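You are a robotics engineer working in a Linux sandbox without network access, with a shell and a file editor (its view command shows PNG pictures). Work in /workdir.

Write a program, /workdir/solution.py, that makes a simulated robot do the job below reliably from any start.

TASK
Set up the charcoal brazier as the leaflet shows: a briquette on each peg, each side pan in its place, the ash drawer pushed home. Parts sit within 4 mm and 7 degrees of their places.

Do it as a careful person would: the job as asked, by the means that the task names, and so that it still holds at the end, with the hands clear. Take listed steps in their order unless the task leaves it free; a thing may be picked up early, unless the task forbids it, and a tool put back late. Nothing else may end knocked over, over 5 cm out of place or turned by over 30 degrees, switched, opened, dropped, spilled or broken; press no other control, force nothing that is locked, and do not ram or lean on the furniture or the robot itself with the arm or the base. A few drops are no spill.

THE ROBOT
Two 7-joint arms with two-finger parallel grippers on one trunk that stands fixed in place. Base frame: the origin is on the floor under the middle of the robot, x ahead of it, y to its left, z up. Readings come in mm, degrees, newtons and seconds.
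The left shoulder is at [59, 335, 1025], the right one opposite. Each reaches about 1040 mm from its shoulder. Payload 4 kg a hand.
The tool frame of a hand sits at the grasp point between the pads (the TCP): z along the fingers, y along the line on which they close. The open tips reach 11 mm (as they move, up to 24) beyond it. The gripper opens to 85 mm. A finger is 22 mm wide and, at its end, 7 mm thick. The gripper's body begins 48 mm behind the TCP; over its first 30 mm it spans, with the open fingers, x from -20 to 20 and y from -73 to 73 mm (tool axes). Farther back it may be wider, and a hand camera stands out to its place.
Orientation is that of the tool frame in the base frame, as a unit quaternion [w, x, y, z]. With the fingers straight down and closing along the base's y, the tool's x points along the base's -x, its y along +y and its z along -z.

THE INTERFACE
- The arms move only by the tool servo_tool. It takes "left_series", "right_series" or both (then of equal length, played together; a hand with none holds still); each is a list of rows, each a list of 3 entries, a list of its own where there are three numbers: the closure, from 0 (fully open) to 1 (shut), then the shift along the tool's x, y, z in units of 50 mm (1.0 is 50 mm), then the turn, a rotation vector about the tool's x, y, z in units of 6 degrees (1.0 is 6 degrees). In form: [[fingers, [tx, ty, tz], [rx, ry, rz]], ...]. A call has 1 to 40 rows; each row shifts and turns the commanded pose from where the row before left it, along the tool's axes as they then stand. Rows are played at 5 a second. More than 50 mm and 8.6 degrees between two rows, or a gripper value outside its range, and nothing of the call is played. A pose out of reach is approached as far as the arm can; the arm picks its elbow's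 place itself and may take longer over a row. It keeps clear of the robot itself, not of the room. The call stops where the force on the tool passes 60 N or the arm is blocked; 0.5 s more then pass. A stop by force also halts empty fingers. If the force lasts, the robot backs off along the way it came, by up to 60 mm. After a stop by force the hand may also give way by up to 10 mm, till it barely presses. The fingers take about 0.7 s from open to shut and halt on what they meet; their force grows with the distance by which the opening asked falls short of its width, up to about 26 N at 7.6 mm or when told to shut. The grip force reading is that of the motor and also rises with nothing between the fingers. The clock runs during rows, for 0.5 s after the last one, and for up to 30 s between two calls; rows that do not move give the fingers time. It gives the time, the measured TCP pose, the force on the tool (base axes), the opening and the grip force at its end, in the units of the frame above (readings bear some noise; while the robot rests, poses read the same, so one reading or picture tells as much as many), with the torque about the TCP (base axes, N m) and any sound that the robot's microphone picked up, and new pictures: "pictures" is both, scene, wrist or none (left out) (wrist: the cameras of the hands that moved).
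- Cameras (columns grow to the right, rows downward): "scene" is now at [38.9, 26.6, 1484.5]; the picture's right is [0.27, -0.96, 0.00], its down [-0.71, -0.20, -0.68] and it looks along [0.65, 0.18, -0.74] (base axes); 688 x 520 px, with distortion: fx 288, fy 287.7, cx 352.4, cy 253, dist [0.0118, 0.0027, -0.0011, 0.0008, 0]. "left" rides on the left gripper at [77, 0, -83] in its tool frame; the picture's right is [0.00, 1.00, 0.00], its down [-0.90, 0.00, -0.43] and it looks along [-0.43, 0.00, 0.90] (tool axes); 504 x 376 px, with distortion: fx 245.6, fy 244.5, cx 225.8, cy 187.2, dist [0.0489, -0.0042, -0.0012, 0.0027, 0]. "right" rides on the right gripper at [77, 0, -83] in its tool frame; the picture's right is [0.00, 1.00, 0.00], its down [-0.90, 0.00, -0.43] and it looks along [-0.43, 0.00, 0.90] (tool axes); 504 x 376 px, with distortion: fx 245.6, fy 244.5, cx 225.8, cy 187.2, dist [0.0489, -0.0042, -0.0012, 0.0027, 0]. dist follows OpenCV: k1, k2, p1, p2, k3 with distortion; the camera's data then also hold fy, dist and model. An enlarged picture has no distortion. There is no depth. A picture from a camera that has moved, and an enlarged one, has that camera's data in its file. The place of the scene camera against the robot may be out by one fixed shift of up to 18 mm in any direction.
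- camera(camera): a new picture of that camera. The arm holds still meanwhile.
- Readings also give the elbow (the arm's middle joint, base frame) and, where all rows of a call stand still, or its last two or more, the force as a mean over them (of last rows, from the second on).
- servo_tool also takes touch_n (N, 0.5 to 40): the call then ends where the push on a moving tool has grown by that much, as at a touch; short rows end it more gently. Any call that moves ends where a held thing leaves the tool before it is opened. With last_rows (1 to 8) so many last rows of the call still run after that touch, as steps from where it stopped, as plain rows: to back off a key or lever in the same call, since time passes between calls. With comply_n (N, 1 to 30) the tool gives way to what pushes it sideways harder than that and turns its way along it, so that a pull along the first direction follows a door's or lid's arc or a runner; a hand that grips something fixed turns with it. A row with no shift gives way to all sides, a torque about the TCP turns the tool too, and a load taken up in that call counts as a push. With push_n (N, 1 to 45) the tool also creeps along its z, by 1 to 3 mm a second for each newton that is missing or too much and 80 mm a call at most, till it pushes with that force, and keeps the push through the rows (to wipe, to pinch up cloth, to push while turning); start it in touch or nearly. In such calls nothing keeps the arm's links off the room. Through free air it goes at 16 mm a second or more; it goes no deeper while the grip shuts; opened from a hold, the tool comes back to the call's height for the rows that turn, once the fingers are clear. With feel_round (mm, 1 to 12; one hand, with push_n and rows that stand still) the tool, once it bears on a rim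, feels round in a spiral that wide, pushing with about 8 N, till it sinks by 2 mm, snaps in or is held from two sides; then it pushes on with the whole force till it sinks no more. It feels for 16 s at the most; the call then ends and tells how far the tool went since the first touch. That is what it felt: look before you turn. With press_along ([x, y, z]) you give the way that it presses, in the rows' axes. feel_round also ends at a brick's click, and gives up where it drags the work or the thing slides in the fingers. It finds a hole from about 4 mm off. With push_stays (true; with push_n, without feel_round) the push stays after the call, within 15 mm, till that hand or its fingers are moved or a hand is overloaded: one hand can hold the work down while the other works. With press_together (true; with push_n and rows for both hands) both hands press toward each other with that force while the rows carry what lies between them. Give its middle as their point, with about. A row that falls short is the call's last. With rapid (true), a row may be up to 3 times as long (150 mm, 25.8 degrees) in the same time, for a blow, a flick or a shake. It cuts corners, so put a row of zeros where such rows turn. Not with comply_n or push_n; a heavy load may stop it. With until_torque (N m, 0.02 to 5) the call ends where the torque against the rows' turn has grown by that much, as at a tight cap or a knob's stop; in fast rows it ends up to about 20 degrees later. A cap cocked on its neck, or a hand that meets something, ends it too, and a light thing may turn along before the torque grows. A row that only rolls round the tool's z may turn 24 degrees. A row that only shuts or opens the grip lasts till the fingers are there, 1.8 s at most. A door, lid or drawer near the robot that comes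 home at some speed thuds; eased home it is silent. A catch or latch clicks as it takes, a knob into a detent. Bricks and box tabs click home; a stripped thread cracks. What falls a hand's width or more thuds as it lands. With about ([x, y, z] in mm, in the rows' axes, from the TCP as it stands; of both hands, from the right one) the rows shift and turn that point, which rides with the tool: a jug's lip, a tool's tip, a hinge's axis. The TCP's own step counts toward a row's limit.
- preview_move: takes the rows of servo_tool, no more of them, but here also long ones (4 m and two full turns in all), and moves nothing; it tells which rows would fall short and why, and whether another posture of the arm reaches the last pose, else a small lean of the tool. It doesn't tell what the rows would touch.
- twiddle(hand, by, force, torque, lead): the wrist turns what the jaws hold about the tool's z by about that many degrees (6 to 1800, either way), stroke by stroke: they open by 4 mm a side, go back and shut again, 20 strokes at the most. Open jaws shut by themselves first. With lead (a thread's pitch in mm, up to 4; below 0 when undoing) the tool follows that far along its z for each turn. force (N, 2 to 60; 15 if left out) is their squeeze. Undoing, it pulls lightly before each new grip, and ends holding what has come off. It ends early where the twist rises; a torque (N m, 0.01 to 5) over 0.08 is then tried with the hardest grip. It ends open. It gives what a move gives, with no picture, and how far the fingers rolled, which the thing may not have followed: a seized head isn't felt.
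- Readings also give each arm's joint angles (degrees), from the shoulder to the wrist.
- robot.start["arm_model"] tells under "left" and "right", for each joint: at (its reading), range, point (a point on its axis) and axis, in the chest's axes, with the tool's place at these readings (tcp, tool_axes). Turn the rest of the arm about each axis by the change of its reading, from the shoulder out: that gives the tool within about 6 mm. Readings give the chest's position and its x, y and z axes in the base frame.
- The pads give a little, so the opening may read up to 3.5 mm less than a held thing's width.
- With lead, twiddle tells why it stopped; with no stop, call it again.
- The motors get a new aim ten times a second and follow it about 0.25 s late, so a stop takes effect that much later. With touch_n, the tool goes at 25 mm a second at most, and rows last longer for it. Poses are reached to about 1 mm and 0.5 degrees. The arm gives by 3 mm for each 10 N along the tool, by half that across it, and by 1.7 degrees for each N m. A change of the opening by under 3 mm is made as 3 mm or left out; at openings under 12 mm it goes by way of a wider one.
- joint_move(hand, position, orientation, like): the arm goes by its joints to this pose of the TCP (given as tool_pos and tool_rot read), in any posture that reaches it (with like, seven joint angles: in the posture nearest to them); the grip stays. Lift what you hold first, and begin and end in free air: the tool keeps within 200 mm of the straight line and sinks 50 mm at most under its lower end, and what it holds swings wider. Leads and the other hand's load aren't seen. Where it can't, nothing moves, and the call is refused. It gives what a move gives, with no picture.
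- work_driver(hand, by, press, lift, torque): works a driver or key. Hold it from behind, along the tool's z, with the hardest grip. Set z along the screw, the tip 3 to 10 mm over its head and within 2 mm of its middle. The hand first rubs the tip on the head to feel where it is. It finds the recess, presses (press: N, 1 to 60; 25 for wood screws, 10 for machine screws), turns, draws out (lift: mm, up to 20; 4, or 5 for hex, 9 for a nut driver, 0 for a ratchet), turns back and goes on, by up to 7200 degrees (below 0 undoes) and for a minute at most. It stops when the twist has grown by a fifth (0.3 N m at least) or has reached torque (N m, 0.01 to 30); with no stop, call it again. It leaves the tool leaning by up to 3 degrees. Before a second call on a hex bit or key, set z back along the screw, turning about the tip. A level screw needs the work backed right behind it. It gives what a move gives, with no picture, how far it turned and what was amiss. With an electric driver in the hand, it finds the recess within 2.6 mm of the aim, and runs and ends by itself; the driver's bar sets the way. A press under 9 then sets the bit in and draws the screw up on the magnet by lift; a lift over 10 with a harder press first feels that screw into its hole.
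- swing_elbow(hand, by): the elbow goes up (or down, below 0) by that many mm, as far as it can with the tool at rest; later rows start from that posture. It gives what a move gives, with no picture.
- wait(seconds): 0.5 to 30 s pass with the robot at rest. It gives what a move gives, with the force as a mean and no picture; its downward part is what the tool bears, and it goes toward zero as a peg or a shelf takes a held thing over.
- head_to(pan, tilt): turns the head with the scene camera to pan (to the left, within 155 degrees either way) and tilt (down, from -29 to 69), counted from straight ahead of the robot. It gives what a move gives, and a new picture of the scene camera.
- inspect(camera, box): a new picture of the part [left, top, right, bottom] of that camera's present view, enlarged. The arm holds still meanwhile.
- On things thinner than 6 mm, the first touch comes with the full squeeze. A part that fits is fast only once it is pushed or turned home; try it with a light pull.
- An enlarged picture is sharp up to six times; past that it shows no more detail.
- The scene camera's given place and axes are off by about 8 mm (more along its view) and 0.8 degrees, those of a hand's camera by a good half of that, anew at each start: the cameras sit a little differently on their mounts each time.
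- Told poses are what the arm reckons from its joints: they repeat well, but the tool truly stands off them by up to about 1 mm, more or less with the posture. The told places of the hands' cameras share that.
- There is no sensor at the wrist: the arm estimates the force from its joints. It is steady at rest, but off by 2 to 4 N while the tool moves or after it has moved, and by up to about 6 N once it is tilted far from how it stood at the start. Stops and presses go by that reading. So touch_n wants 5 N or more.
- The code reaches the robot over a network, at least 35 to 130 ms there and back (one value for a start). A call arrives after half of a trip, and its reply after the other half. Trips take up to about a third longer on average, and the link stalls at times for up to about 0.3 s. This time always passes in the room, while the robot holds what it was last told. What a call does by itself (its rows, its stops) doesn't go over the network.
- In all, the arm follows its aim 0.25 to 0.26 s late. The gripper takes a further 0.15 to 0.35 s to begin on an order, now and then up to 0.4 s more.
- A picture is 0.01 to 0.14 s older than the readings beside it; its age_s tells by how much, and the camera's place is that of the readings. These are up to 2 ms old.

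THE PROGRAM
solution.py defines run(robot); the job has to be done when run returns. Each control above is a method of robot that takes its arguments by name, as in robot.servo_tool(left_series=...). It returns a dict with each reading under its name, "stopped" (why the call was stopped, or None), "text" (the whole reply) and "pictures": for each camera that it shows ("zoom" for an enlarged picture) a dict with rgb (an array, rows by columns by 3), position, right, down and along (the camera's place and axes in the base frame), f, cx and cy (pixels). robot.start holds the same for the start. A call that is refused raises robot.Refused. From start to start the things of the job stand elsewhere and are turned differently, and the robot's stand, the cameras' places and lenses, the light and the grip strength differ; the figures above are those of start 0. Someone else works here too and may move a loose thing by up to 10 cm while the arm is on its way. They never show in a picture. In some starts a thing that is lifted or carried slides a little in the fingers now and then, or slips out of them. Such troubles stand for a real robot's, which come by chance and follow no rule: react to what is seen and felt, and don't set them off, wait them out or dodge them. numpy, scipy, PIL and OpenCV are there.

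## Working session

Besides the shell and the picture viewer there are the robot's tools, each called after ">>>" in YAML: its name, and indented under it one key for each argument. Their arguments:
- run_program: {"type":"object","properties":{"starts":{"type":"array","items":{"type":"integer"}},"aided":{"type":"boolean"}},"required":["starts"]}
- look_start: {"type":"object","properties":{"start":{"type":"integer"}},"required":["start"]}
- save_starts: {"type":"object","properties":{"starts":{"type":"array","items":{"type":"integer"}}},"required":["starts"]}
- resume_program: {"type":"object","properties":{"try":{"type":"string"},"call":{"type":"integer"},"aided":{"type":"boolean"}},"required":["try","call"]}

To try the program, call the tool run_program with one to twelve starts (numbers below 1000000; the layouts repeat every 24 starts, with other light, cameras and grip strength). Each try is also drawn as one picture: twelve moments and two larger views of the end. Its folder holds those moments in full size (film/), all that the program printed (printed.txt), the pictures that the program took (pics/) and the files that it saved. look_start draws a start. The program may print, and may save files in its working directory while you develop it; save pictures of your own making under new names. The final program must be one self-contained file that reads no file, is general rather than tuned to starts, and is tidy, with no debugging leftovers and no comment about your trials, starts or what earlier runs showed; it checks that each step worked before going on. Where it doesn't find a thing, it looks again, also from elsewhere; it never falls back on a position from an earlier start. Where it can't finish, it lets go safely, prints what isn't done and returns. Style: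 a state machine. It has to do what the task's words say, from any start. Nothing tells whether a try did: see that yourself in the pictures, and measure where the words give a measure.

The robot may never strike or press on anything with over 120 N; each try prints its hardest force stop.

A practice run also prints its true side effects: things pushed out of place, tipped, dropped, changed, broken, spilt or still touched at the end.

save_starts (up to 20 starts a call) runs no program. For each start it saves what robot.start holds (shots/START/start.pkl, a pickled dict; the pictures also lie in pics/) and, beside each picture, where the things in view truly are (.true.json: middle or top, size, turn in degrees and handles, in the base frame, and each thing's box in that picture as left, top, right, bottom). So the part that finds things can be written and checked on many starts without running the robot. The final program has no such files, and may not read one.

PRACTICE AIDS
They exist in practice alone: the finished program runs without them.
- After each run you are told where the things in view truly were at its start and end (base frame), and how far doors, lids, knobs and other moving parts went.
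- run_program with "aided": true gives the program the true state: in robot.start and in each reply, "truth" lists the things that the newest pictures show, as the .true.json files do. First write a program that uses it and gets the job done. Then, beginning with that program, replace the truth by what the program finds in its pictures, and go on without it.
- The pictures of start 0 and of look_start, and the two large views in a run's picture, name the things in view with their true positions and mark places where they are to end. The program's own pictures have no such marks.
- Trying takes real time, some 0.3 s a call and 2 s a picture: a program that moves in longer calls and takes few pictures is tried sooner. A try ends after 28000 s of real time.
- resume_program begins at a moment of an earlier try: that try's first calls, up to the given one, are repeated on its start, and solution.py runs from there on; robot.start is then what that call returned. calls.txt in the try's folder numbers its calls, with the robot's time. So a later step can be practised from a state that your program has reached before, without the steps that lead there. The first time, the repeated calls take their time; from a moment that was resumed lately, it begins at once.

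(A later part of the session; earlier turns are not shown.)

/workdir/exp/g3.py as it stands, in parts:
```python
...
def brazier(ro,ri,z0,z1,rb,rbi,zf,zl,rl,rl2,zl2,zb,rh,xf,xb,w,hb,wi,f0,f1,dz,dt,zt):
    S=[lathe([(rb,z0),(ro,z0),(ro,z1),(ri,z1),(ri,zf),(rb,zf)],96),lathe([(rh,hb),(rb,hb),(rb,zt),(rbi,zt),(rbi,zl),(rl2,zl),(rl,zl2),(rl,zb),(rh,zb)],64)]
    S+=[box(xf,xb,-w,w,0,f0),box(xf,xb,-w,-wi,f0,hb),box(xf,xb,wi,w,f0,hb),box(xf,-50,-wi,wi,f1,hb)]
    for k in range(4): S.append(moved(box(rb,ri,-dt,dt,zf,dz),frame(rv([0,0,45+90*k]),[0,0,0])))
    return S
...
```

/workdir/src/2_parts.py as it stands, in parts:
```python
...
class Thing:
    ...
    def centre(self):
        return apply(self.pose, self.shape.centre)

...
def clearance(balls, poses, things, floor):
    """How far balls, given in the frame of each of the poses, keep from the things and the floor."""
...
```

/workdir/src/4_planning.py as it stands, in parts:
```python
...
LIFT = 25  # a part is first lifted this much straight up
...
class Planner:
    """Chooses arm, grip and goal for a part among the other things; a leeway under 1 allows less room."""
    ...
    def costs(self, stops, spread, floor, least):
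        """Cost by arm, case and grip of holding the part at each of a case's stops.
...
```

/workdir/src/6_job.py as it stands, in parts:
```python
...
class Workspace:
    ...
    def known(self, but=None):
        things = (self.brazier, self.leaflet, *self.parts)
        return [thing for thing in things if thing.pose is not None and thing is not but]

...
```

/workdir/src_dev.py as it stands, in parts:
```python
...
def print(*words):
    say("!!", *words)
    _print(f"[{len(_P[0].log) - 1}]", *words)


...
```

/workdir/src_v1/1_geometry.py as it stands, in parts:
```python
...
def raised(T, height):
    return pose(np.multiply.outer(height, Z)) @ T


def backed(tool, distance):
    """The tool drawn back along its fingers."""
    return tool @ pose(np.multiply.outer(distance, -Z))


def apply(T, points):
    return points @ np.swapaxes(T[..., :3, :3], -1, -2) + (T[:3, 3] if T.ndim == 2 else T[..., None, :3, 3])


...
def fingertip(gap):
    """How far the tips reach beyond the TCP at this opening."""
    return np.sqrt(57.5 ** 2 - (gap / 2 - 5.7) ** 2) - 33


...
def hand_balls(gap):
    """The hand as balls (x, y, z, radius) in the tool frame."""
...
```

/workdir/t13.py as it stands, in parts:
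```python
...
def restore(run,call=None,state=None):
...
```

```bash
cd /workdir && cat > t19.py <<'EOF'
from t13 import *
job,L,S,cams=restore('011_start24',342,'plan')
part=job.part; pl=Planner(job.arms,part,job.known(part),job.table); print(part.name,part.centre,job.brazier.centre,norm(part.centre[:2]-job.brazier.centre[:2]))
starts=pl.starts(); stops=np.stack([starts,raised(starts,LIFT)],1)
a=pl.costs(stops,None,0,0)
for k in np.flatnonzero(np.isfinite(a[:,0]).any(0)):
    G=pl.grips.tools[k]; tools=stops[0]@G; path=np.concatenate([tools,backed(tools[:1],[14,30])]); B=hand_balls(round(pl.grips.widths[k]+12))
    room=clearance(B,path,pl.others,job.table)
    if room.min()>-14: print(k,apply(G,fingertip(pl.grips.widths[k])*Z).round(),tools[0][:3,2].round(2),'cam',G[:3,0].round(1),'strain',a[:,0,k].round(1),'room',room.round())
EOF
python3 t19.py; grep -c "has moved\|not where" runs/009*/trace.txt runs/01*/trace.txt
```

```text
briquette 3 [681.88 102.4  755.99] [738.68 206.92 794.4 ] 118.95075606259586
3 [-9. -5. 16.] [-0.12 -0.12 -0.98] cam [ 0.9  0.5 -0.2] strain [0.3 inf] room [-11. -10. -11.  -9.]
4 [-8. -4. 16.] [ 0.  0. -1.] cam [0.9 0.5 0. ] strain [0.1 inf] room [-10. -10. -10. -10.]
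5 [-7. -4. 16.] [ 0.07  0.07 -0.99] cam [0.9 0.5 0.1] strain [0.  0.8] room [-10.  -9. -11. -10.]
6 [-6. -4. 16.] [ 0.15  0.15 -0.98] cam [0.8 0.5 0.2] strain [0.  0.3] room [ -9. -10. -10.  -9.]
7 [-5. -3. 16.] [ 0.24  0.24 -0.94] cam [0.8 0.5 0.3] strain [0. 0.] room [ -8. -10.  -7.  -5.]
8 [-4. -2. 16.] [ 0.36  0.35 -0.87] cam [0.8 0.4 0.5] strain [0. 0.] room [ 1. -9. -0.  6.]
9 [-3. -2. 16.] [ 0.46  0.45 -0.77] cam [0.7 0.4 0.6] strain [0.  0.1] room [ 9. -2.  9. 17.]
10 [-2. -1. 17.] [ 0.54  0.54 -0.64] cam [0.6 0.3 0.8] strain [0. 0.] room [-3.  4.  4.  7.]
16 [-1. -1. 16.] [-0.12 -0.12 -0.98] cam [ 0.9  0.5 -0.2] strain [0.3 inf] room [-11. -10. -11. -10.]
17 [ 0. -0. 16.] [ 0.  0. -1.] cam [0.9 0.5 0. ] strain [0.1 inf] room [-10. -10. -10. -10.]
18 [ 1.  0. 16.] [ 0.07  0.07 -0.99] cam [0.9 0.5 0.1] strain [ 0. inf] room [-10. -10. -11.  -9.]
19 [ 2.  1. 16.] [ 0.15  0.15 -0.98] cam [0.8 0.5 0.2] strain [0.  0.4] room [-11. -10. -11. -10.]
20 [ 3.  2. 16.] [ 0.24  0.24 -0.94] cam [0.8 0.5 0.3] strain [0. 0.] room [-10.  -9. -10. -10.]
21 [ 4.  2. 16.] [ 0.36  0.35 -0.87] cam [0.8 0.4 0.5] strain [0. 0.] room [ -7. -10.  -5.  -3.]
22 [ 5.  3. 16.] [ 0.46  0.45 -0.77] cam [0.7 0.4 0.6] strain [0.  0.1] room [ 3. -9.  2.  8.]
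23 [ 6.  3. 17.] [ 0.54  0.54 -0.64] cam [0.6 0.3 0.8] strain [0. 0.] room [-1. -5.  6.  9.]
29 [ 6.  4. 16.] [-0.12 -0.12 -0.98] cam [ 0.9  0.5 -0.2] strain [0.4 inf] room [-11. -10. -11. -11.]
30 [ 8.  4. 16.] [ 0.  0. -1.] cam [0.9 0.5 0. ] strain [0.1 inf] room [-10.  -9. -11.  -9.]
31 [ 9.  5. 16.] [ 0.07  0.07 -0.99] cam [0.9 0.5 0.1] strain [ 0. inf] room [-11.  -9. -11. -10.]
32 [ 9.  5. 16.] [ 0.15  0.15 -0.98] cam [0.8 0.5 0.2] strain [0.  0.5] room [-11. -10. -11. -10.]
33 [10.  6. 16.] [ 0.24  0.24 -0.94] cam [0.8 0.5 0.3] strain [0.  0.1] room [-11. -11. -11.  -9.]
34 [12.  7. 16.] [ 0.36  0.35 -0.87] cam [0.8 0.4 0.5] strain [0. 0.] room [-11. -11. -10.  -9.]
35 [13.  7. 16.] [ 0.46  0.45 -0.77] cam [0.7 0.4 0.6] strain [0.  0.1] room [ -5. -10.  -4.  -1.]
36 [14.  8. 17.] [ 0.54  0.54 -0.64] cam [0.6 0.3 0.8] strain [0. 0.] room [ -2. -11.   6.   9.]
42 [ -0. -11.  16.] [ 0.04 -0.17 -0.98] cam [ 0.   1.  -0.2] strain [ 0. inf] room [-11.  -9. -11.  -9.]
43 [-0. -9. 16.] [ 0.  0. -1.] cam [0. 1. 0.] strain [0.1 inf] room [-10.  -8. -10.  -9.]
44 [-0. -8. 16.] [-0.03  0.1  -0.99] cam [0.  1.  0.1] strain [0.4 inf] room [-11.  -9. -11.  -9.]
45 [-0. -7. 16.] [-0.05  0.2  -0.98] cam [0.  1.  0.2] strain [0.7 inf] room [-11. -10. -11.  -9.]
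47 [ 0. -5. 16.] [-0.13  0.48 -0.87] cam [0.  0.9 0.5] strain [inf 0.8] room [-11. -11. -10. -10.]
48 [ 0. -3. 16.] [-0.16  0.62 -0.77] cam [0.  0.8 0.6] strain [inf 0.7] room [ -2. -10.  -2.  -0.]
49 [ 0. -2. 17.] [-0.19  0.74 -0.64] cam [0.  0.6 0.8] strain [inf 0.7] room [ -2. -11.   6.   9.]
55 [ 0. -2. 16.] [ 0.04 -0.17 -0.98] cam [ 0.   1.  -0.2] strain [ 0. inf] room [-11. -10. -11. -11.]
56 [ 0. -0. 16.] [ 0.  0. -1.] cam [0. 1. 0.] strain [0.1 inf] room [-10.  -9. -10.  -9.]
57 [ 0.  1. 16.] [-0.03  0.1  -0.99] cam [0.  1.  0.1] strain [0.3 inf] room [-11.  -9. -11.  -9.]
58 [ 0.  2. 16.] [-0.05  0.2  -0.98] cam [0.  1.  0.2] strain [0.6 inf] room [-11. -10. -11.  -9.]
60 [ 0.  4. 16.] [-0.13  0.48 -0.87] cam [0.  0.9 0.5] strain [inf 0.8] room [-11. -11. -11. -10.]
61 [ 0.  6. 16.] [-0.16  0.62 -0.77] cam [0.  0.8 0.6] strain [inf 0.7] room [ -6. -10.  -8.  -9.]
62 [ 0.  7. 17.] [-0.19  0.74 -0.64] cam [0.  0.6 0.8] strain [inf 0.7] room [ -2. -11.   1.   1.]
68 [ 0.  7. 16.] [ 0.04 -0.17 -0.98] cam [ 0.   1.  -0.2] strain [ 0. inf] room [-12. -11. -11. -11.]
69 [ 0.  9. 16.] [ 0.  0. -1.] cam [0. 1. 0.] strain [0.1 inf] room [-11. -11. -11. -11.]
70 [ 0. 10. 16.] [-0.03  0.1  -0.99] cam [0.  1.  0.1] strain [0.2 inf] room [-11. -10. -11.  -9.]
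71 [ 0. 11. 16.] [-0.05  0.2  -0.98] cam [0.  1.  0.2] strain [0.5 inf] room [-11. -10. -11.  -9.]
74 [ 0. 15. 16.] [-0.16  0.62 -0.77] cam [0.  0.8 0.6] strain [inf 0.7] room [-10. -10. -10. -11.]
75 [ 0. 16. 17.] [-0.19  0.74 -0.64] cam [0.  0.6 0.8] strain [inf 0.7] room [ -2. -11.  -2.  -5.]
80 [10. -6. 16.] [ 0.33 -0.09 -0.94] cam [-0.8  0.5 -0.3] strain [2.7 0.4] room [-14. -11. -11. -11.]
81 [ 9. -5. 16.] [ 0.17 -0.05 -0.98] cam [-0.9  0.5 -0.2] strain [2.8 inf] room [-11. -11. -10. -10.]
82 [ 8. -4. 16.] [ 0.  0. -1.] cam [-0.9  0.5  0. ] strain [ 3. inf] room [-11. -11. -11. -11.]
83 [ 7. -4. 16.] [-0.1   0.03 -0.99] cam [-0.9  0.5  0.1] strain [3.4 inf] room [-11. -11. -11. -11.]
93 [ 3. -2. 16.] [ 0.33 -0.09 -0.94] cam [-0.8  0.5 -0.3] strain [2.7 0.4] room [-14. -11. -11. -10.]
94 [ 1. -1. 16.] [ 0.17 -0.05 -0.98] cam [-0.9  0.5 -0.2] strain [2.7 inf] room [-11. -11. -11. -10.]
95 [ 0.  0. 16.] [ 0.  0. -1.] cam [-0.9  0.5  0. ] strain [2.9 inf] room [-10. -10. -10. -10.]
96 [-1.  0. 16.] [-0.1   0.03 -0.99] cam [-0.9  0.5  0.1] strain [3.3 inf] room [-11. -11. -11. -11.]
106 [-5.  3. 16.] [ 0.33 -0.09 -0.94] cam [-0.8  0.5 -0.3] strain [2.7 0.3] room [-13. -11. -11. -10.]
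107 [-6.  4. 16.] [ 0.17 -0.05 -0.98] cam [-0.9  0.5 -0.2] strain [2.7 0.8] room [-11. -11. -11. -10.]
108 [-8.  4. 16.] [ 0.  0. -1.] cam [-0.9  0.5  0. ] strain [2.8 inf] room [-11. -11. -11. -11.]
109 [-9.  5. 16.] [-0.1   0.03 -0.99] cam [-0.9  0.5  0.1] strain [3.2 inf] room [-11. -11. -10. -10.]
117 [13.  7. 16.] [ 0.46  0.45 -0.77] cam [-0.7 -0.4 -0.6] strain [0. 2.] room [ -7. -10.  -4.  -1.]
118 [12.  7. 16.] [ 0.36  0.35 -0.87] cam [-0.8 -0.4 -0.5] strain [0. 2.] room [-11. -11. -10.  -9.]
119 [10.  6. 16.] [ 0.24  0.24 -0.94] cam [-0.8 -0.5 -0.3] strain [0.  2.2] room [-11. -11. -11.  -9.]
120 [ 9.  5. 16.] [ 0.12  0.12 -0.98] cam [-0.9 -0.5 -0.2] strain [0.  2.9] room [-11.  -9. -11.  -9.]
121 [ 8.  5. 16.] [ 0.  0. -1.] cam [-0.9 -0.5  0. ] strain [0.1 inf] room [-10.  -9. -11.  -9.]
122 [ 7.  4. 16.] [-0.07 -0.07 -0.99] cam [-0.9 -0.5  0.1] strain [0.3 inf] room [-11. -10. -11. -10.]
123 [ 6.  4. 16.] [-0.15 -0.15 -0.98] cam [-0.8 -0.5  0.2] strain [0.5 inf] room [-11. -10. -11. -11.]
130 [ 5.  3. 16.] [ 0.46  0.45 -0.77] cam [-0.7 -0.4 -0.6] strain [0. 2.] room [-7. -9.  2.  8.]
131 [ 4.  2. 16.] [ 0.36  0.35 -0.87] cam [-0.8 -0.4 -0.5] strain [0. 2.] room [ -7. -10.  -5.  -3.]
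132 [ 3.  2. 16.] [ 0.24  0.24 -0.94] cam [-0.8 -0.5 -0.3] strain [0.  2.1] room [-10.  -9. -10. -10.]
133 [ 1.  1. 16.] [ 0.12  0.12 -0.98] cam [-0.9 -0.5 -0.2] strain [0.  2.7] room [-11.  -9. -11. -10.]
134 [-0.  0. 16.] [ 0.  0. -1.] cam [-0.9 -0.5  0. ] strain [0.1 inf] room [-10. -10. -10. -10.]
135 [-1. -0. 16.] [-0.07 -0.07 -0.99] cam [-0.9 -0.5  0.1] strain [0.2 inf] room [-11.  -9. -11. -10.]
136 [-2. -1. 16.] [-0.15 -0.15 -0.98] cam [-0.8 -0.5  0.2] strain [0.4 inf] room [-11. -10. -11. -10.]
143 [-3. -2. 16.] [ 0.46  0.45 -0.77] cam [-0.7 -0.4 -0.6] strain [0.  1.9] room [-7. -2.  4. 16.]
144 [-4. -2. 16.] [ 0.36  0.35 -0.87] cam [-0.8 -0.4 -0.5] strain [0. 2.] room [ 1. -9. -0.  6.]
145 [-5. -3. 16.] [ 0.24  0.24 -0.94] cam [-0.8 -0.5 -0.3] strain [0.  2.1] room [ -8. -10.  -7.  -5.]
146 [-6. -4. 16.] [ 0.12  0.12 -0.98] cam [-0.9 -0.5 -0.2] strain [0.  2.6] room [ -9. -10. -11. -10.]
147 [-8. -5. 16.] [ 0.  0. -1.] cam [-0.9 -0.5  0. ] strain [0.1 inf] room [-10. -10. -10. -10.]
148 [-9. -5. 16.] [-0.07 -0.07 -0.99] cam [-0.9 -0.5  0.1] strain [0.2 inf] room [-11. -10. -11. -10.]
149 [-9. -5. 16.] [-0.15 -0.15 -0.98] cam [-0.8 -0.5  0.2] strain [0.4 inf] room [-11. -10. -11.  -9.]
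150 [-10.  -6.  16.] [-0.24 -0.24 -0.94] cam [-0.8 -0.5  0.3] strain [0.7 inf] room [-13. -11. -11. -10.]
156 [ 0. 15. 16.] [-0.16  0.62 -0.77] cam [-0.  -0.8 -0.6] strain [inf 0.7] room [-10. -10. -10. -11.]
159 [ 0. 11. 16.] [-0.04  0.17 -0.98] cam [-0.  -1.  -0.2] strain [0.4 inf] room [-11.  -9. -11.  -9.]
160 [ 0.  9. 16.] [ 0.  0. -1.] cam [-0. -1.  0.] strain [0.1 inf] room [-11. -11. -11. -11.]
161 [ 0.  8. 16.] [ 0.03 -0.1  -0.99] cam [-0.  -1.   0.1] strain [ 0. inf] room [-11. -10. -11. -11.]
162 [ 0.  7. 16.] [ 0.05 -0.2  -0.98] cam [-0.  -1.   0.2] strain [ 0. inf] room [-12. -11. -11. -10.]
169 [ 0.  6. 16.] [-0.16  0.62 -0.77] cam [-0.  -0.8 -0.6] strain [inf 0.7] room [ -6. -10.  -8.  -9.]
170 [-0.  4. 16.] [-0.13  0.48 -0.87] cam [-0.  -0.9 -0.5] strain [inf 0.8] room [-11. -11. -11. -10.]
172 [-0.  2. 16.] [-0.04  0.17 -0.98] cam [-0.  -1.  -0.2] strain [0.5 inf] room [-11.  -9. -11.  -9.]
173 [-0.  0. 16.] [ 0.  0. -1.] cam [-0. -1.  0.] strain [0.1 inf] room [-10.  -9. -10.  -9.]
174 [-0. -1. 16.] [ 0.03 -0.1  -0.99] cam [-0.  -1.   0.1] strain [ 0. inf] room [-11.  -9. -11. -10.]
175 [-0. -2. 16.] [ 0.05 -0.2  -0.98] cam [-0.  -1.   0.2] strain [ 0. inf] room [-11. -11. -11. -11.]
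182 [-0. -3. 16.] [-0.16  0.62 -0.77] cam [-0.  -0.8 -0.6] strain [inf 0.7] room [ -6. -10.  -2.  -0.]
183 [-0. -5. 16.] [-0.13  0.48 -0.87] cam [-0.  -0.9 -0.5] strain [inf 0.8] room [-11. -11. -10. -10.]
185 [-0. -7. 16.] [-0.04  0.17 -0.98] cam [-0.  -1.  -0.2] strain [0.5 inf] room [-11.  -9. -11. -10.]
186 [-0. -9. 16.] [ 0.  0. -1.] cam [-0. -1.  0.] strain [0.1 inf] room [-10.  -8. -10.  -9.]
187 [ -0. -10.  16.] [ 0.03 -0.1  -0.99] cam [-0.  -1.   0.1] strain [ 0. inf] room [-11.  -9. -11.  -9.]
188 [ -0. -11.  16.] [ 0.05 -0.2  -0.98] cam [-0.  -1.   0.2] strain [ 0. inf] room [-11. -10. -11. -10.]
198 [-9.  5. 16.] [-0.17  0.05 -0.98] cam [ 0.9 -0.5 -0.2] strain [0.7 inf] room [-11. -10. -10. -11.]
199 [-8.  5. 16.] [ 0.  0. -1.] cam [ 0.9 -0.5  0. ] strain [ 0. inf] room [-11. -11. -11. -11.]
200 [-7.  4. 16.] [ 0.1  -0.03 -0.99] cam [ 0.9 -0.5  0.1] strain [ 0. inf] room [-11. -11. -11. -11.]
201 [-6.  4. 16.] [ 0.2  -0.05 -0.98] cam [ 0.8 -0.5  0.2] strain [0.  0.7] room [-11. -11. -11.  -9.]
202 [-5.  3. 16.] [ 0.33 -0.09 -0.94] cam [ 0.8 -0.5  0.3] strain [0.  0.3] room [-13. -11. -11. -10.]
205 [-2.  1. 17.] [ 0.74 -0.2  -0.64] cam [ 0.6 -0.3  0.8] strain [0. 0.] room [-10. -11. -10. -11.]
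206 [-1.  1. 18.] [ 0.84 -0.23 -0.5 ] cam [ 0.4 -0.3  0.9] strain [0. 0.] room [ -1. -11.  -4.  -3.]
207 [-1.  0. 18.] [ 0.89 -0.24 -0.37] cam [ 0.3 -0.2  0.9] strain [0. 0.] room [ -2. -10.  -0.   9.]
211 [-1.  1. 16.] [-0.17  0.05 -0.98] cam [ 0.9 -0.5 -0.2] strain [0.9 inf] room [-11. -11. -11. -10.]
212 [-0. -0. 16.] [ 0.  0. -1.] cam [ 0.9 -0.5  0. ] strain [0.1 inf] room [-10. -10. -10. -10.]
213 [ 1. -0. 16.] [ 0.1  -0.03 -0.99] cam [ 0.9 -0.5  0.1] strain [ 0. inf] room [-11. -11. -11. -11.]
214 [ 2. -1. 16.] [ 0.2  -0.05 -0.98] cam [ 0.8 -0.5  0.2] strain [0.  0.8] room [-11. -11. -11. -11.]
215 [ 3. -2. 16.] [ 0.33 -0.09 -0.94] cam [ 0.8 -0.5  0.3] strain [0.  0.4] room [-14. -11. -11. -10.]
219 [ 7. -4. 18.] [ 0.84 -0.23 -0.5 ] cam [ 0.4 -0.3  0.9] strain [0. 0.] room [ -7. -11.  -7.  -7.]
220 [ 7. -4. 18.] [ 0.89 -0.24 -0.37] cam [ 0.3 -0.2  0.9] strain [0. 0.] room [ -6. -10.  -2.   5.]
225 [ 8. -5. 16.] [ 0.  0. -1.] cam [ 0.9 -0.5  0. ] strain [0.2 inf] room [-11. -11. -11. -11.]
226 [ 9. -5. 16.] [ 0.1  -0.03 -0.99] cam [ 0.9 -0.5  0.1] strain [ 0. inf] room [-11. -11. -11. -11.]
227 [ 9. -5. 16.] [ 0.2  -0.05 -0.98] cam [ 0.8 -0.5  0.2] strain [ 0. inf] room [-11. -10. -10. -11.]
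228 [10. -6. 16.] [ 0.33 -0.09 -0.94] cam [ 0.8 -0.5  0.3] strain [0.  0.4] room [-14. -11. -11. -11.]
233 [15. -9. 18.] [ 0.89 -0.24 -0.37] cam [ 0.3 -0.2  0.9] strain [0. 0.] room [ -6. -11.  -2.  -1.]
240 [-1. -0. 15.] [-0.12 -0.12 -0.98] cam [ 0.9  0.5 -0.2] strain [0.3 inf] room [-11. -10. -11. -10.]
241 [ 0. -0. 15.] [ 0.  0. -1.] cam [0.9 0.5 0. ] strain [0.1 inf] room [-10. -10. -11. -10.]
242 [ 1.  0. 15.] [ 0.12  0.12 -0.98] cam [0.9 0.5 0.2] strain [0.  0.5] room [-11. -10. -11.  -9.]
243 [ 1.  1. 15.] [ 0.24  0.24 -0.94] cam [0.8 0.5 0.3] strain [0. 0.] room [-10.  -9. -10.  -9.]
244 [ 2.  1. 16.] [ 0.36  0.35 -0.87] cam [0.8 0.4 0.5] strain [0. 0.] room [ -5. -10.  -4.  -1.]
245 [ 3.  2. 16.] [ 0.46  0.45 -0.77] cam [0.7 0.4 0.6] strain [0.  0.1] room [ 4. -9.  4. 10.]
246 [ 3.  2. 17.] [ 0.54  0.54 -0.64] cam [0.6 0.3 0.8] strain [0. 0.] room [-2. -2.  6.  8.]
255 [ 0. -1. 15.] [ 0.04 -0.17 -0.98] cam [ 0.   1.  -0.2] strain [ 0. inf] room [-11. -11. -11. -11.]
256 [ 0. -0. 15.] [ 0.  0. -1.] cam [0. 1. 0.] strain [0.1 inf] room [-10.  -9. -11.  -9.]
257 [ 0.  1. 15.] [-0.04  0.17 -0.98] cam [0.  1.  0.2] strain [0.5 inf] room [-11. -10. -11.  -8.]
259 [ 0.  2. 16.] [-0.13  0.48 -0.87] cam [0.  0.9 0.5] strain [inf 0.8] room [-10. -11. -11. -10.]
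260 [ 0.  3. 16.] [-0.16  0.62 -0.77] cam [0.  0.8 0.6] strain [inf 0.7] room [ -6. -10.  -8.  -6.]
261 [ 0.  4. 17.] [-0.19  0.74 -0.64] cam [0.  0.6 0.8] strain [inf 0.7] room [ -2. -11.   3.   4.]
265 [ 4. -2. 18.] [ 0.84 -0.23 -0.5 ] cam [-0.4  0.3 -0.9] strain [2.4 0. ] room [-14. -11.  -7.  -4.]
266 [ 3. -2. 17.] [ 0.74 -0.2  -0.64] cam [-0.6  0.3 -0.8] strain [2.5 0. ] room [-14. -13. -10. -11.]
269 [ 1. -1. 15.] [ 0.33 -0.09 -0.94] cam [-0.8  0.5 -0.3] strain [2.7 0.4] room [-14. -11. -11. -10.]
270 [ 1. -0. 15.] [ 0.17 -0.05 -0.98] cam [-0.9  0.5 -0.2] strain [2.7 inf] room [-11. -11. -11. -11.]
271 [ 0.  0. 15.] [ 0.  0. -1.] cam [-0.9  0.5  0. ] strain [2.9 inf] room [-10. -10. -10. -10.]
272 [-1.  0. 15.] [-0.17  0.05 -0.98] cam [-0.9  0.5  0.2] strain [3.8 inf] room [-12. -11. -11. -11.]
282 [ 3.  2. 16.] [ 0.46  0.45 -0.77] cam [-0.7 -0.4 -0.6] strain [0. 2.] room [-7. -9.  4. 10.]
283 [ 2.  1. 16.] [ 0.36  0.35 -0.87] cam [-0.8 -0.4 -0.5] strain [0. 2.] room [ -5. -10.  -4.  -1.]
284 [ 1.  1. 15.] [ 0.24  0.24 -0.94] cam [-0.8 -0.5 -0.3] strain [0.  2.1] room [-10.  -9. -10.  -9.]
285 [ 1.  0. 15.] [ 0.12  0.12 -0.98] cam [-0.9 -0.5 -0.2] strain [0.  2.7] room [-11. -10. -11.  -9.]
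286 [-0.  0. 15.] [ 0.  0. -1.] cam [-0.9 -0.5  0. ] strain [0.1 inf] room [-10. -10. -11. -10.]
287 [-1. -0. 15.] [-0.12 -0.12 -0.98] cam [-0.9 -0.5  0.2] strain [0.3 inf] room [-11. -10. -11. -10.]
297 [ 0.  3. 16.] [-0.16  0.62 -0.77] cam [-0.  -0.8 -0.6] strain [inf 0.7] room [ -6. -10.  -8.  -6.]
298 [-0.  2. 16.] [-0.13  0.48 -0.87] cam [-0.  -0.9 -0.5] strain [inf 0.8] room [-10. -11. -11. -10.]
300 [-0.  1. 15.] [-0.04  0.17 -0.98] cam [-0.  -1.  -0.2] strain [0.5 inf] room [-11. -10. -11.  -8.]
301 [-0.  0. 15.] [ 0.  0. -1.] cam [-0. -1.  0.] strain [0.1 inf] room [-10.  -9. -11.  -9.]
302 [-0. -1. 15.] [ 0.04 -0.17 -0.98] cam [-0.  -1.   0.2] strain [ 0. inf] room [-11. -11. -11. -11.]
315 [-1.  0. 15.] [-0.17  0.05 -0.98] cam [ 0.9 -0.5 -0.2] strain [ 1. inf] room [-12. -11. -11. -11.]
316 [-0. -0. 15.] [ 0.  0. -1.] cam [ 0.9 -0.5  0. ] strain [0.1 inf] room [-10. -10. -10. -10.]
317 [ 1. -0. 15.] [ 0.17 -0.05 -0.98] cam [ 0.9 -0.5  0.2] strain [ 0. inf] room [-11. -11. -11. -11.]
318 [ 1. -1. 15.] [ 0.33 -0.09 -0.94] cam [ 0.8 -0.5  0.3] strain [0.  0.4] room [-14. -11. -11. -10.]
321 [ 3. -2. 17.] [ 0.74 -0.2  -0.64] cam [ 0.6 -0.3  0.8] strain [0. 0.] room [-14. -13. -10. -11.]
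322 [ 4. -2. 18.] [ 0.84 -0.23 -0.5 ] cam [ 0.4 -0.3  0.9] strain [0. 0.] room [ -5. -11.  -7.  -4.]
323 [ 4. -2. 18.] [ 0.91 -0.25 -0.34] cam [ 0.3 -0.2  0.9] strain [0. 0.] room [ -4. -10.  -2.   7.]
330 [-1. -0. 15.] [-0.17 -0.04 -0.98] cam [ 1.   0.  -0.2] strain [0.7 inf] room [-11. -11. -11. -11.]
331 [ 0. -0. 15.] [ 0.  0. -1.] cam [1. 0. 0.] strain [0.1 inf] room [-10.  -9. -11.  -9.]
332 [ 1. -0. 15.] [ 0.17  0.04 -0.98] cam [1.  0.  0.2] strain [0.  0.6] room [-11.  -9. -11.  -9.]
334 [ 2. -0. 16.] [ 0.48  0.13 -0.87] cam [0.9 0.  0.5] strain [0. 0.] room [-10. -11. -11. -11.]
335 [ 3. -0. 16.] [ 0.62  0.16 -0.77] cam [0.8 0.  0.6] strain [0. 0.] room [ -7. -11.  -8. -10.]
336 [ 4. -0. 17.] [ 0.74  0.19 -0.64] cam [0.6 0.  0.8] strain [0. 0.] room [ -3. -11.   1.   0.]
337 [ 4. -0. 18.] [ 0.84  0.22 -0.5 ] cam [0.5 0.  0.9] strain [0. 0.] room [-3. -6.  7. 12.]
338 [ 5. -0. 18.] [ 0.91  0.24 -0.34] cam [0.3 0.  0.9] strain [0. 0.] room [-4. -1.  1.  4.]
345 [-0. -1. 15.] [-0.05 -0.17 -0.98] cam [ 0.5  0.9 -0.2] strain [0.1 inf] room [-11. -10. -11. -10.]
346 [ 0. -0. 15.] [ 0.  0. -1.] cam [0.5 0.9 0. ] strain [0.1 inf] room [-10. -10. -11. -10.]
347 [ 0.  1. 15.] [ 0.05  0.17 -0.98] cam [0.5 0.9 0.2] strain [0.1 0.8] room [-11. -10. -11. -10.]
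348 [ 1.  1. 15.] [ 0.09  0.33 -0.94] cam [0.5 0.8 0.3] strain [0.2 0.2] room [-10. -10.  -9. -10.]
349 [ 1.  2. 16.] [ 0.13  0.48 -0.87] cam [0.4 0.8 0.5] strain [0.4 0. ] room [-3. -9. -4.  1.]
350 [ 2.  3. 16.] [ 0.17  0.62 -0.77] cam [0.4 0.7 0.6] strain [0.6 0. ] room [ 5. -7.  5. 13.]
351 [ 2.  3. 17.] [ 0.2   0.74 -0.64] cam [0.3 0.6 0.8] strain [inf  0.] room [ 0. -0.  9. 17.]
360 [ 0. -1. 15.] [ 0.12 -0.12 -0.98] cam [-0.5  0.9 -0.2] strain [0.8 inf] room [-11. -11. -11. -10.]
361 [ 0.  0. 15.] [ 0.  0. -1.] cam [-0.5  0.9  0. ] strain [1.1 inf] room [-11. -11. -11. -11.]
362 [-0.  1. 15.] [-0.12  0.12 -0.98] cam [-0.5  0.9  0.2] strain [1.9 inf] room [-11. -11. -11. -11.]
370 [ 4.  0. 18.] [ 0.84  0.22 -0.5 ] cam [-0.5  0.  -0.9] strain [0.  0.6] room [-14.  -6.  -7.   1.]
371 [ 4.  0. 17.] [ 0.74  0.19 -0.64] cam [-0.6  0.  -0.8] strain [0.  0.7] room [ -3. -11.   1.   0.]
372 [ 3.  0. 16.] [ 0.62  0.16 -0.77] cam [-0.8  0.  -0.6] strain [0.  0.8] room [ -7. -11.  -8. -10.]
373 [ 2.  0. 16.] [ 0.48  0.13 -0.87] cam [-0.9  0.  -0.5] strain [0.1 1. ] room [-10. -11. -11. -11.]
375 [ 1.  0. 15.] [ 0.17  0.04 -0.98] cam [-1.   0.  -0.2] strain [0.3 1.8] room [-11.  -9. -11.  -9.]
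376 [ 0.  0. 15.] [ 0.  0. -1.] cam [-1.  0.  0.] strain [0.5 inf] room [-10.  -9. -11.  -9.]
377 [-1.  0. 15.] [-0.17 -0.04 -0.98] cam [-1.   0.   0.2] strain [1.3 inf] room [-11. -11. -11. -11.]
387 [ 2.  3. 16.] [ 0.17  0.62 -0.77] cam [-0.4 -0.7 -0.6] strain [0.6 0. ] room [-4. -7.  5. 13.]
388 [ 1.  2. 16.] [ 0.13  0.48 -0.87] cam [-0.4 -0.7 -0.5] strain [0.4 0. ] room [-3. -9. -4.  1.]
389 [ 1.  1. 15.] [ 0.09  0.33 -0.94] cam [-0.5 -0.8 -0.3] strain [0.2 0.3] room [-10. -10.  -9. -10.]
390 [ 0.  1. 15.] [ 0.05  0.17 -0.98] cam [-0.5 -0.9 -0.2] strain [0.1 0.9] room [-11. -10. -11. -10.]
391 [-0.  0. 15.] [ 0.  0. -1.] cam [-0.5 -0.9  0. ] strain [0.1 inf] room [-10. -10. -11. -10.]
392 [-0. -1. 15.] [-0.05 -0.17 -0.98] cam [-0.5 -0.9  0.2] strain [0.1 inf] room [-11. -10. -11. -10.]
405 [-0.  1. 15.] [-0.12  0.12 -0.98] cam [ 0.5 -0.9 -0.2] strain [0.8 inf] room [-11. -11. -11. -11.]
406 [-0. -0. 15.] [ 0.  0. -1.] cam [ 0.5 -0.9  0. ] strain [0.1 inf] room [-11. -11. -11. -11.]
407 [ 0. -1. 15.] [ 0.12 -0.12 -0.98] cam [ 0.5 -0.9  0.2] strain [ 0. inf] room [-11. -11. -11. -10.]
408 [ 1. -1. 15.] [ 0.24 -0.24 -0.94] cam [ 0.5 -0.8  0.3] strain [ 0. inf] room [-13. -10. -11.  -9.]
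runs/009_start0/trace.txt:0
runs/009_start13/trace.txt:0
runs/010_start1/trace.txt:0
runs/010_start2/trace.txt:0
runs/010_start3/trace.txt:0
runs/010_start5/trace.txt:0
runs/011_start24/trace.txt:9
runs/011_start29/trace.txt:0
```

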